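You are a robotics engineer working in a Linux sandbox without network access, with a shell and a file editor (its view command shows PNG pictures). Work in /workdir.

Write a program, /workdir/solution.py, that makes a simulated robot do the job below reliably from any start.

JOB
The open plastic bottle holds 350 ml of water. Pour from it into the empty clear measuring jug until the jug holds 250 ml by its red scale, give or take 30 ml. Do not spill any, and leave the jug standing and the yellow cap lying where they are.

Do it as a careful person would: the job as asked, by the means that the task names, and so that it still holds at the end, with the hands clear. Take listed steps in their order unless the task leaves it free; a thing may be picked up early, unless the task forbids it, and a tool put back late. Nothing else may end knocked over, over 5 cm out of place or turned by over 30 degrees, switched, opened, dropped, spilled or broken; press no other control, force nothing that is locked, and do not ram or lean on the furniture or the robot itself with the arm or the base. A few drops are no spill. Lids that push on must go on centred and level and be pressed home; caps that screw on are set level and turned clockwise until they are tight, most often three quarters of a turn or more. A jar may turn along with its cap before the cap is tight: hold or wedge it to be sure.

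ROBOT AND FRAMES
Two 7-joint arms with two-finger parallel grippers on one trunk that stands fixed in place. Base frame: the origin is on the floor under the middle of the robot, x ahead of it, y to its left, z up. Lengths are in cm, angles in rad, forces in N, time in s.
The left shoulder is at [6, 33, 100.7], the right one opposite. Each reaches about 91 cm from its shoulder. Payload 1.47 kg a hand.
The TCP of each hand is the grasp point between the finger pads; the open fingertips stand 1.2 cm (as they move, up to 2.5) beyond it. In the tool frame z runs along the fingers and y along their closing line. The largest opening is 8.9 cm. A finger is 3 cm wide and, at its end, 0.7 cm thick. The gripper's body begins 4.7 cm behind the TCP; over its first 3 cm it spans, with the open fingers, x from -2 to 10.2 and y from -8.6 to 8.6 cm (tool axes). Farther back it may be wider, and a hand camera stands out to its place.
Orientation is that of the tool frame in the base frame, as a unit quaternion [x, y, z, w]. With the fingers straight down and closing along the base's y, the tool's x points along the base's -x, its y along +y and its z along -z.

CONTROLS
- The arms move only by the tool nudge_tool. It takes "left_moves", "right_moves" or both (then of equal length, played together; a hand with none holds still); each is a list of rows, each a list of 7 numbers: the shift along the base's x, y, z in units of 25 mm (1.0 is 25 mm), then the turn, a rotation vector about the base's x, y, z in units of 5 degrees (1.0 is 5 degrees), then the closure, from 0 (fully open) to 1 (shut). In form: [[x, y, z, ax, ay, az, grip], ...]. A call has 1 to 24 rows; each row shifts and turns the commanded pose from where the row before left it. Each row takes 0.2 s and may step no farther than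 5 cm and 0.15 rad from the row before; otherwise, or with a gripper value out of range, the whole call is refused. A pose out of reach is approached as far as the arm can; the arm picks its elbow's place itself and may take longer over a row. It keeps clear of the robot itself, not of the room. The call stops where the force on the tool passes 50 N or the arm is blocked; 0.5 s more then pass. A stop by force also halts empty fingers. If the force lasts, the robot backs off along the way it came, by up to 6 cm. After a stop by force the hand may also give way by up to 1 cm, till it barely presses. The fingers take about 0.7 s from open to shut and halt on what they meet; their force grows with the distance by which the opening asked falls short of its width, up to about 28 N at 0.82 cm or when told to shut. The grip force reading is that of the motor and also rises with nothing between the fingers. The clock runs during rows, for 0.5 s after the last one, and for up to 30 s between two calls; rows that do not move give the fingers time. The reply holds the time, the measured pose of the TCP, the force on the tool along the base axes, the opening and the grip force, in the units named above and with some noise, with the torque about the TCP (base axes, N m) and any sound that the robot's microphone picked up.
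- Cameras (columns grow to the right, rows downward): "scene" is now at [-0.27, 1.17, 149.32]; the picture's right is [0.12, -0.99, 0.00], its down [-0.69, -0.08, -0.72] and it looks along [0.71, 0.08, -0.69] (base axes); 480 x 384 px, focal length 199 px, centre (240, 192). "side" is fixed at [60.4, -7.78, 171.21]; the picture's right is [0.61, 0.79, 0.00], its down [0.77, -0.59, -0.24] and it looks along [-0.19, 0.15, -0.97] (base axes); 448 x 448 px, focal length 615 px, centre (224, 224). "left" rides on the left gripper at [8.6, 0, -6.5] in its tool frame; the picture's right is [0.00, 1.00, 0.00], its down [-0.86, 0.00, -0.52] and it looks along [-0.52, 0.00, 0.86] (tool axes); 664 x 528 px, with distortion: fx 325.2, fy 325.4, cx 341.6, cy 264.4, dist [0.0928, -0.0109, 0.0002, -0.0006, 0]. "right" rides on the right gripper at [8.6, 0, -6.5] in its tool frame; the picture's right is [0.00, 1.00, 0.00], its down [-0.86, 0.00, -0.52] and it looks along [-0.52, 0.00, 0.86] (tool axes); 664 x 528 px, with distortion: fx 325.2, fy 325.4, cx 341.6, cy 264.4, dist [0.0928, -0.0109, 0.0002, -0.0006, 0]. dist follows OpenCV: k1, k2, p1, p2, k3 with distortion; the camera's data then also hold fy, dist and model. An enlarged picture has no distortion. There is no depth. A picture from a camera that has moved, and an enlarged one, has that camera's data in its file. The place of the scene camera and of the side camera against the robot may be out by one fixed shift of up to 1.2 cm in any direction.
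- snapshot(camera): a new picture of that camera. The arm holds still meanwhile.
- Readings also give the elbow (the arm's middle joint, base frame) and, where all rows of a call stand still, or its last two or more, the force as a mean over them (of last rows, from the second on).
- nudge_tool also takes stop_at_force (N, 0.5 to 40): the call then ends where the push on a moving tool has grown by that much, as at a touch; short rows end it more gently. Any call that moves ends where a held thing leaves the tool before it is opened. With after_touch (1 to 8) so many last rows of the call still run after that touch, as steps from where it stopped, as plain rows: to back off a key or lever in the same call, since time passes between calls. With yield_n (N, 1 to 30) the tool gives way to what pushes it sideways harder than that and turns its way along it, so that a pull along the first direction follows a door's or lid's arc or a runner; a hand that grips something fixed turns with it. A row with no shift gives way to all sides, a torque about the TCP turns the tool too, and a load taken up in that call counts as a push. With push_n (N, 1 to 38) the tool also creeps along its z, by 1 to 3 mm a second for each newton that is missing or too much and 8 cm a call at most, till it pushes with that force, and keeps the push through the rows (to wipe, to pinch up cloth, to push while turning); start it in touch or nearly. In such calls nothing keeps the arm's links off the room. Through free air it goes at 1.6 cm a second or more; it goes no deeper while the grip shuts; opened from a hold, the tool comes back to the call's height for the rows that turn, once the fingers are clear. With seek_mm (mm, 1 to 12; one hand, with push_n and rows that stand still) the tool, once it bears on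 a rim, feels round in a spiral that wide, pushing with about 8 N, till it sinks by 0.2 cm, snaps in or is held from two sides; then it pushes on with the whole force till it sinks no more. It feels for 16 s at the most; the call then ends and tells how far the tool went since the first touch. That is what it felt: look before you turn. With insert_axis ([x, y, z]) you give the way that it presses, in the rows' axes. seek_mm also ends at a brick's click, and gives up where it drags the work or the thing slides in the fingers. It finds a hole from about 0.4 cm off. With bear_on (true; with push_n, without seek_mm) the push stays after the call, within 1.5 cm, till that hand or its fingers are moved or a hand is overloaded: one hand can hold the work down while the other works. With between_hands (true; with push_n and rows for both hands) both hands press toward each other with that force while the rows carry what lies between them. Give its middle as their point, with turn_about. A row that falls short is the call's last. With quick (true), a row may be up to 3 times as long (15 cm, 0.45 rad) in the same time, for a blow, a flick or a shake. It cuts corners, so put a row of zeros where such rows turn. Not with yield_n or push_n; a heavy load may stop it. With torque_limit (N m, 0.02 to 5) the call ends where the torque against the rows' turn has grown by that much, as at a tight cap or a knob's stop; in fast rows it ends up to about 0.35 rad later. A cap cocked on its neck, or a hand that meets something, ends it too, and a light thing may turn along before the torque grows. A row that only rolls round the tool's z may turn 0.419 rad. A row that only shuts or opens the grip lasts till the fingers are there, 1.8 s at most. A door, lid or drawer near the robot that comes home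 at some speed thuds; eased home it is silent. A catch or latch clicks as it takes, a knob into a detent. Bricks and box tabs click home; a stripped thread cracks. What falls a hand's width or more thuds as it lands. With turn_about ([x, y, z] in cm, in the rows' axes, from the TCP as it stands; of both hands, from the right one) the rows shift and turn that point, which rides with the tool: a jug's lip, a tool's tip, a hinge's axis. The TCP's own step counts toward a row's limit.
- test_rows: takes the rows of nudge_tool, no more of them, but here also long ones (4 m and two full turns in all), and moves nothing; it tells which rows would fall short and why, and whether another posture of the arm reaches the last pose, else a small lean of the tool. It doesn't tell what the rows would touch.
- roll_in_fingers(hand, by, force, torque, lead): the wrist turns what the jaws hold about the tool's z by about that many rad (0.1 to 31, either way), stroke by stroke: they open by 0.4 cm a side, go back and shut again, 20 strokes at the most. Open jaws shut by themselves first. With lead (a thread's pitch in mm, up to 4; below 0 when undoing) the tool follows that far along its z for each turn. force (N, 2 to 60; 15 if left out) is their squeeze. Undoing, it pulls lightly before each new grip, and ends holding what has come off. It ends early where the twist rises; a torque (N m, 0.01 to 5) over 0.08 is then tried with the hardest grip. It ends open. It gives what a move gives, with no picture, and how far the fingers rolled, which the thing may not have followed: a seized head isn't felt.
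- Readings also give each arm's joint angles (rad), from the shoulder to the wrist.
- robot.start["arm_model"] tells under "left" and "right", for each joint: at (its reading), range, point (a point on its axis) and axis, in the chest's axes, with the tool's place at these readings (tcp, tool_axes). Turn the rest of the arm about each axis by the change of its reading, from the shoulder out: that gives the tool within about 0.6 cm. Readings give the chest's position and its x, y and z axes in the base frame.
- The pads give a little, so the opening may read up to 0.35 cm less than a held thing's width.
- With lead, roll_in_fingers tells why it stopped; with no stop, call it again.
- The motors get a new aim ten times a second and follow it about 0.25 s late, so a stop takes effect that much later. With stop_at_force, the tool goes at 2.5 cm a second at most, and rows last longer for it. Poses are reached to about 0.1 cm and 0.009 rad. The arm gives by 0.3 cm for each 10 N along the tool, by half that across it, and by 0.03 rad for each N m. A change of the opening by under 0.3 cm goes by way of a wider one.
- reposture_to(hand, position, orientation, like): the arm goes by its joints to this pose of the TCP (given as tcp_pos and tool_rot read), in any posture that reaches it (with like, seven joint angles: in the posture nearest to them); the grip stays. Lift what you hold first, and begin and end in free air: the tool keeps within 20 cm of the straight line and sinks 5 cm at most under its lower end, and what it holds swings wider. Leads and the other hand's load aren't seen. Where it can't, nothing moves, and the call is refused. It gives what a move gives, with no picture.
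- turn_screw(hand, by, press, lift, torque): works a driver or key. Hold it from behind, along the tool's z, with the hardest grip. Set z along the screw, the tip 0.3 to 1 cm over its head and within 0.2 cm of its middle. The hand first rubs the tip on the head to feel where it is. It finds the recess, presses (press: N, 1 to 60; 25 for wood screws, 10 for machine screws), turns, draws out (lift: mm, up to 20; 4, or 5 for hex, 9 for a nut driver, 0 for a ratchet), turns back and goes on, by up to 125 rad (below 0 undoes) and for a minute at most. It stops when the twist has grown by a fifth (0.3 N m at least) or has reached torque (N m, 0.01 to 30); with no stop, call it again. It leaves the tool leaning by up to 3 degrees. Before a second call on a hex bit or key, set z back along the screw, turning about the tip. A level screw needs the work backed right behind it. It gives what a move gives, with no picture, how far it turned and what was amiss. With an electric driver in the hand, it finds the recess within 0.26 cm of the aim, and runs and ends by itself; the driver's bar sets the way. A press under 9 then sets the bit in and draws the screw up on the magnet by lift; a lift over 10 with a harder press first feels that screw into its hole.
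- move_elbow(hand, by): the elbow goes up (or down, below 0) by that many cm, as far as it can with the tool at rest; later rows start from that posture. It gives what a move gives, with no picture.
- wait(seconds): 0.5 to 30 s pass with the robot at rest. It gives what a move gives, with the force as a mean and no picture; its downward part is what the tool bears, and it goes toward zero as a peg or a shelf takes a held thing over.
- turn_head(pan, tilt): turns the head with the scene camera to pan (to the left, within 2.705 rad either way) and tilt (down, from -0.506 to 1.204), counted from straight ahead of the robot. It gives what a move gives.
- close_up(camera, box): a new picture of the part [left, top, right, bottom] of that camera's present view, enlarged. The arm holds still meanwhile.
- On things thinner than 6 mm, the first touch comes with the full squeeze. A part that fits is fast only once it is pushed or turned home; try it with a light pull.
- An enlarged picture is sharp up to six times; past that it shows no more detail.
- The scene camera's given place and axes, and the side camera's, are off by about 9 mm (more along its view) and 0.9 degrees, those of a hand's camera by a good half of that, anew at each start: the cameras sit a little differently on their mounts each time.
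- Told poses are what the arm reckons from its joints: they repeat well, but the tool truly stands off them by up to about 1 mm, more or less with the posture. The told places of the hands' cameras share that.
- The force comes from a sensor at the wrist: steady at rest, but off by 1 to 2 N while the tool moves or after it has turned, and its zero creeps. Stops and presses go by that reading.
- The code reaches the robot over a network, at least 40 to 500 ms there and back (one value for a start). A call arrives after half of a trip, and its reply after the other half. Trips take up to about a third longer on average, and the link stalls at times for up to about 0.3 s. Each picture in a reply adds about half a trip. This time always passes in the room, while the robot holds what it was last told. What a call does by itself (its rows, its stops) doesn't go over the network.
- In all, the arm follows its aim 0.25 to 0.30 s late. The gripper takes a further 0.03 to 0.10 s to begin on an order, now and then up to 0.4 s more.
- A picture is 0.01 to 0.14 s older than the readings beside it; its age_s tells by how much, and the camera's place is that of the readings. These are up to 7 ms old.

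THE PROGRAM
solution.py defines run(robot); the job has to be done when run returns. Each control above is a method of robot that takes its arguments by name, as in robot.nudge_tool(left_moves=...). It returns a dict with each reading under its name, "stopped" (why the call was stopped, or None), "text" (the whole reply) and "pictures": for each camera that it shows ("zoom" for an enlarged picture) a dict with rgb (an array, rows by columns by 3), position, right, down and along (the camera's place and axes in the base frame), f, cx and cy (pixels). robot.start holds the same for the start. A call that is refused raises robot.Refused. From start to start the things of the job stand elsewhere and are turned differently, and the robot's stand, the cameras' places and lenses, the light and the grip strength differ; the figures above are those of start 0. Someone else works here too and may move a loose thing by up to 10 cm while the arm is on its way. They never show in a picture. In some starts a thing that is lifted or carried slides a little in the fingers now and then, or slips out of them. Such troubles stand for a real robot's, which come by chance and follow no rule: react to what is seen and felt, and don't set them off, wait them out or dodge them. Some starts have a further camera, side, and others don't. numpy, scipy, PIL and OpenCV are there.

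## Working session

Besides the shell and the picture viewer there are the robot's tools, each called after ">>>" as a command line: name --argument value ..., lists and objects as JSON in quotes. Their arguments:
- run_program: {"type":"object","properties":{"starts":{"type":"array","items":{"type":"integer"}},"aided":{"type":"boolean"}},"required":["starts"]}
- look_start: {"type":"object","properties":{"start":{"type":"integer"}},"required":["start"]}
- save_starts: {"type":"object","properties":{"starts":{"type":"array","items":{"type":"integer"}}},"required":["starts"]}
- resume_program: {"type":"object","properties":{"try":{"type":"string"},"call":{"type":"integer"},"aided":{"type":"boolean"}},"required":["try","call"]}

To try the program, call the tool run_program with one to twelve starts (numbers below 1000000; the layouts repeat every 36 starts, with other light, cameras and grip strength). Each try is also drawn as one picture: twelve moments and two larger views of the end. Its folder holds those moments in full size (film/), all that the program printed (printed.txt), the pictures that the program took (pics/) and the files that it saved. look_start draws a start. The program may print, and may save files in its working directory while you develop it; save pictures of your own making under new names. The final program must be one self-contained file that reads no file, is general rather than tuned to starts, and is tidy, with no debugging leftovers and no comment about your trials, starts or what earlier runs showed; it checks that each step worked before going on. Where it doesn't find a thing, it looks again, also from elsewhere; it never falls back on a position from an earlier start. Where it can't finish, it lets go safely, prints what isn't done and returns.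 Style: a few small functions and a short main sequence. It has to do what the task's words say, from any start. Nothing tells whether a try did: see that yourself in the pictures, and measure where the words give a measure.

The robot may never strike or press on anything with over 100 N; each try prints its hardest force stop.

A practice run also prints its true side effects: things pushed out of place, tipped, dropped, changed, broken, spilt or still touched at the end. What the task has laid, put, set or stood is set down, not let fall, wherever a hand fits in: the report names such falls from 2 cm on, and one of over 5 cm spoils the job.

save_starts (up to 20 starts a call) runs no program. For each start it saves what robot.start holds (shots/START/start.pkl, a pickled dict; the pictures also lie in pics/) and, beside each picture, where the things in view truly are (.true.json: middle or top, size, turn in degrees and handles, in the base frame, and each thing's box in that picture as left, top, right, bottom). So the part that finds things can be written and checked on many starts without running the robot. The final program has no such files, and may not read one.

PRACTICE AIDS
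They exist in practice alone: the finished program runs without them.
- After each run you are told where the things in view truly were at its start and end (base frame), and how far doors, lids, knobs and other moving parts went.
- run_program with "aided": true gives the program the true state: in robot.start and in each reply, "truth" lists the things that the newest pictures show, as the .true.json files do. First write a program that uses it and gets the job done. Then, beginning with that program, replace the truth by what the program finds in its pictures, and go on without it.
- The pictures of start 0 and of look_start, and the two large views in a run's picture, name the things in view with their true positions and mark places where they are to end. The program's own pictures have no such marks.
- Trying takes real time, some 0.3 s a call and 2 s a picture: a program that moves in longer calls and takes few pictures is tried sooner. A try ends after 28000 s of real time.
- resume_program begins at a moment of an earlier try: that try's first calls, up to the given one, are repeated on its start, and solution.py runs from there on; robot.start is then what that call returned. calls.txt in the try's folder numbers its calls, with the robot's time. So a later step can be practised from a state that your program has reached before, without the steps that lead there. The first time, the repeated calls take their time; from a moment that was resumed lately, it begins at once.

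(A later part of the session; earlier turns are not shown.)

View /workdir/pics/a.png

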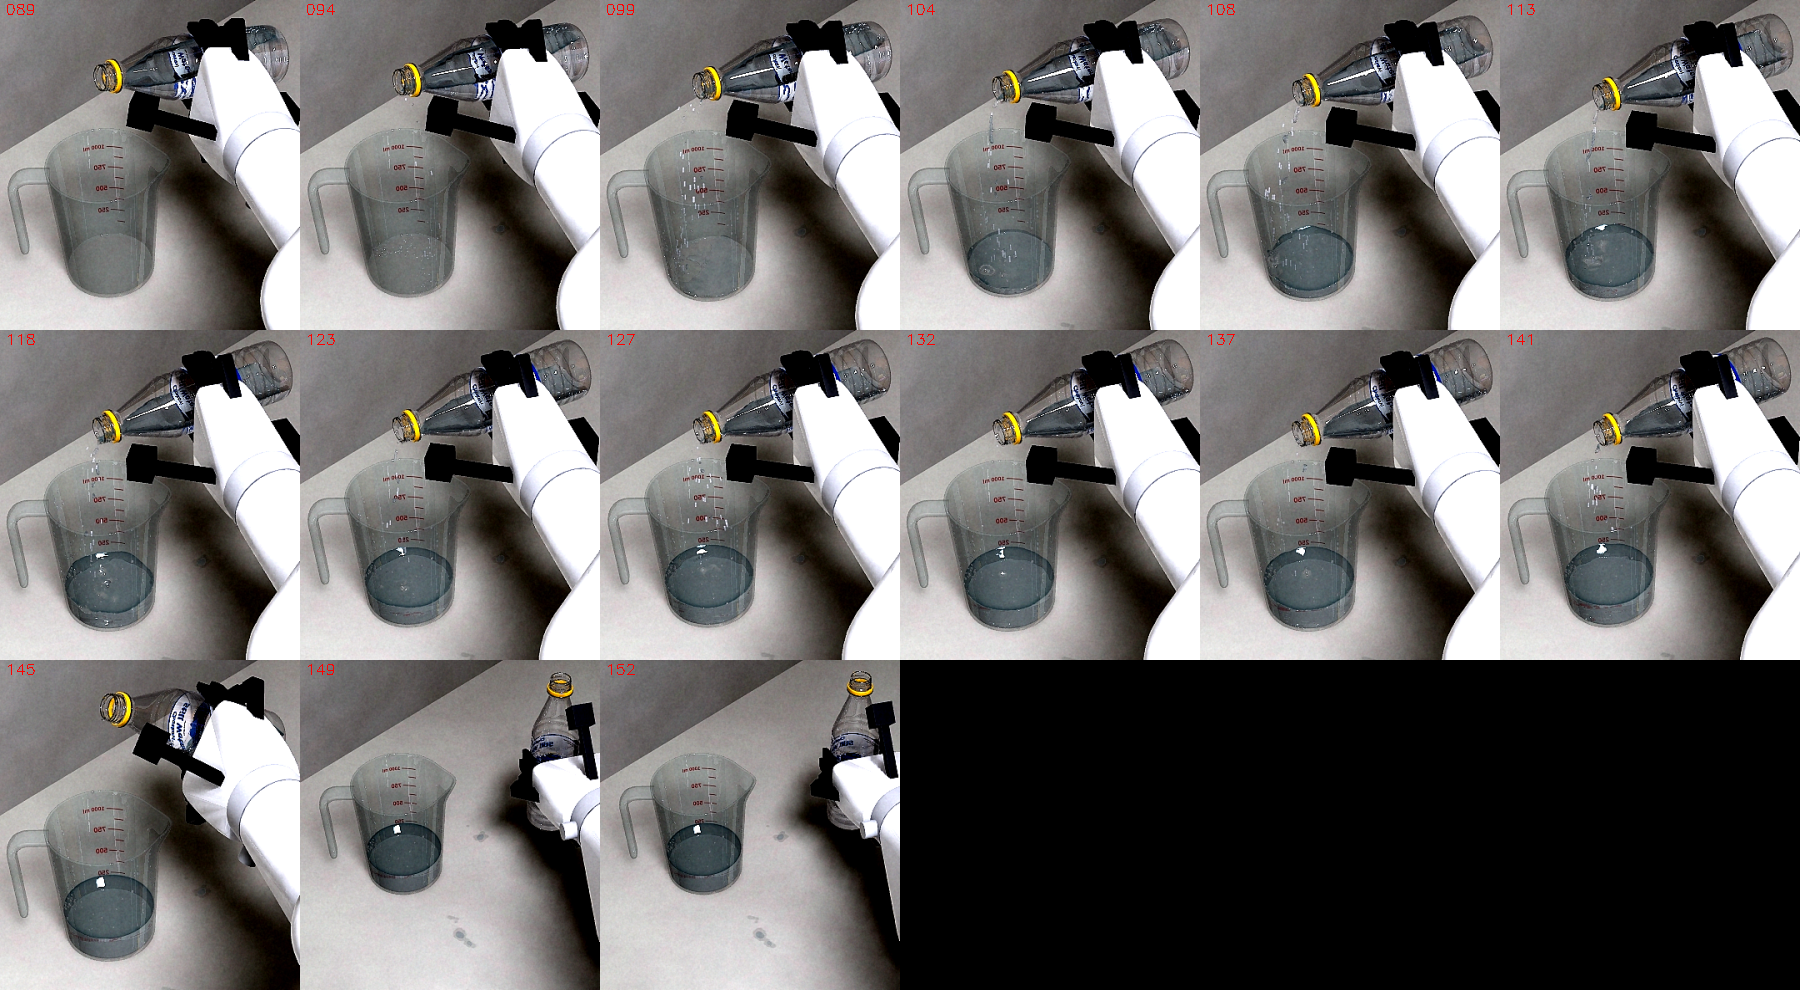

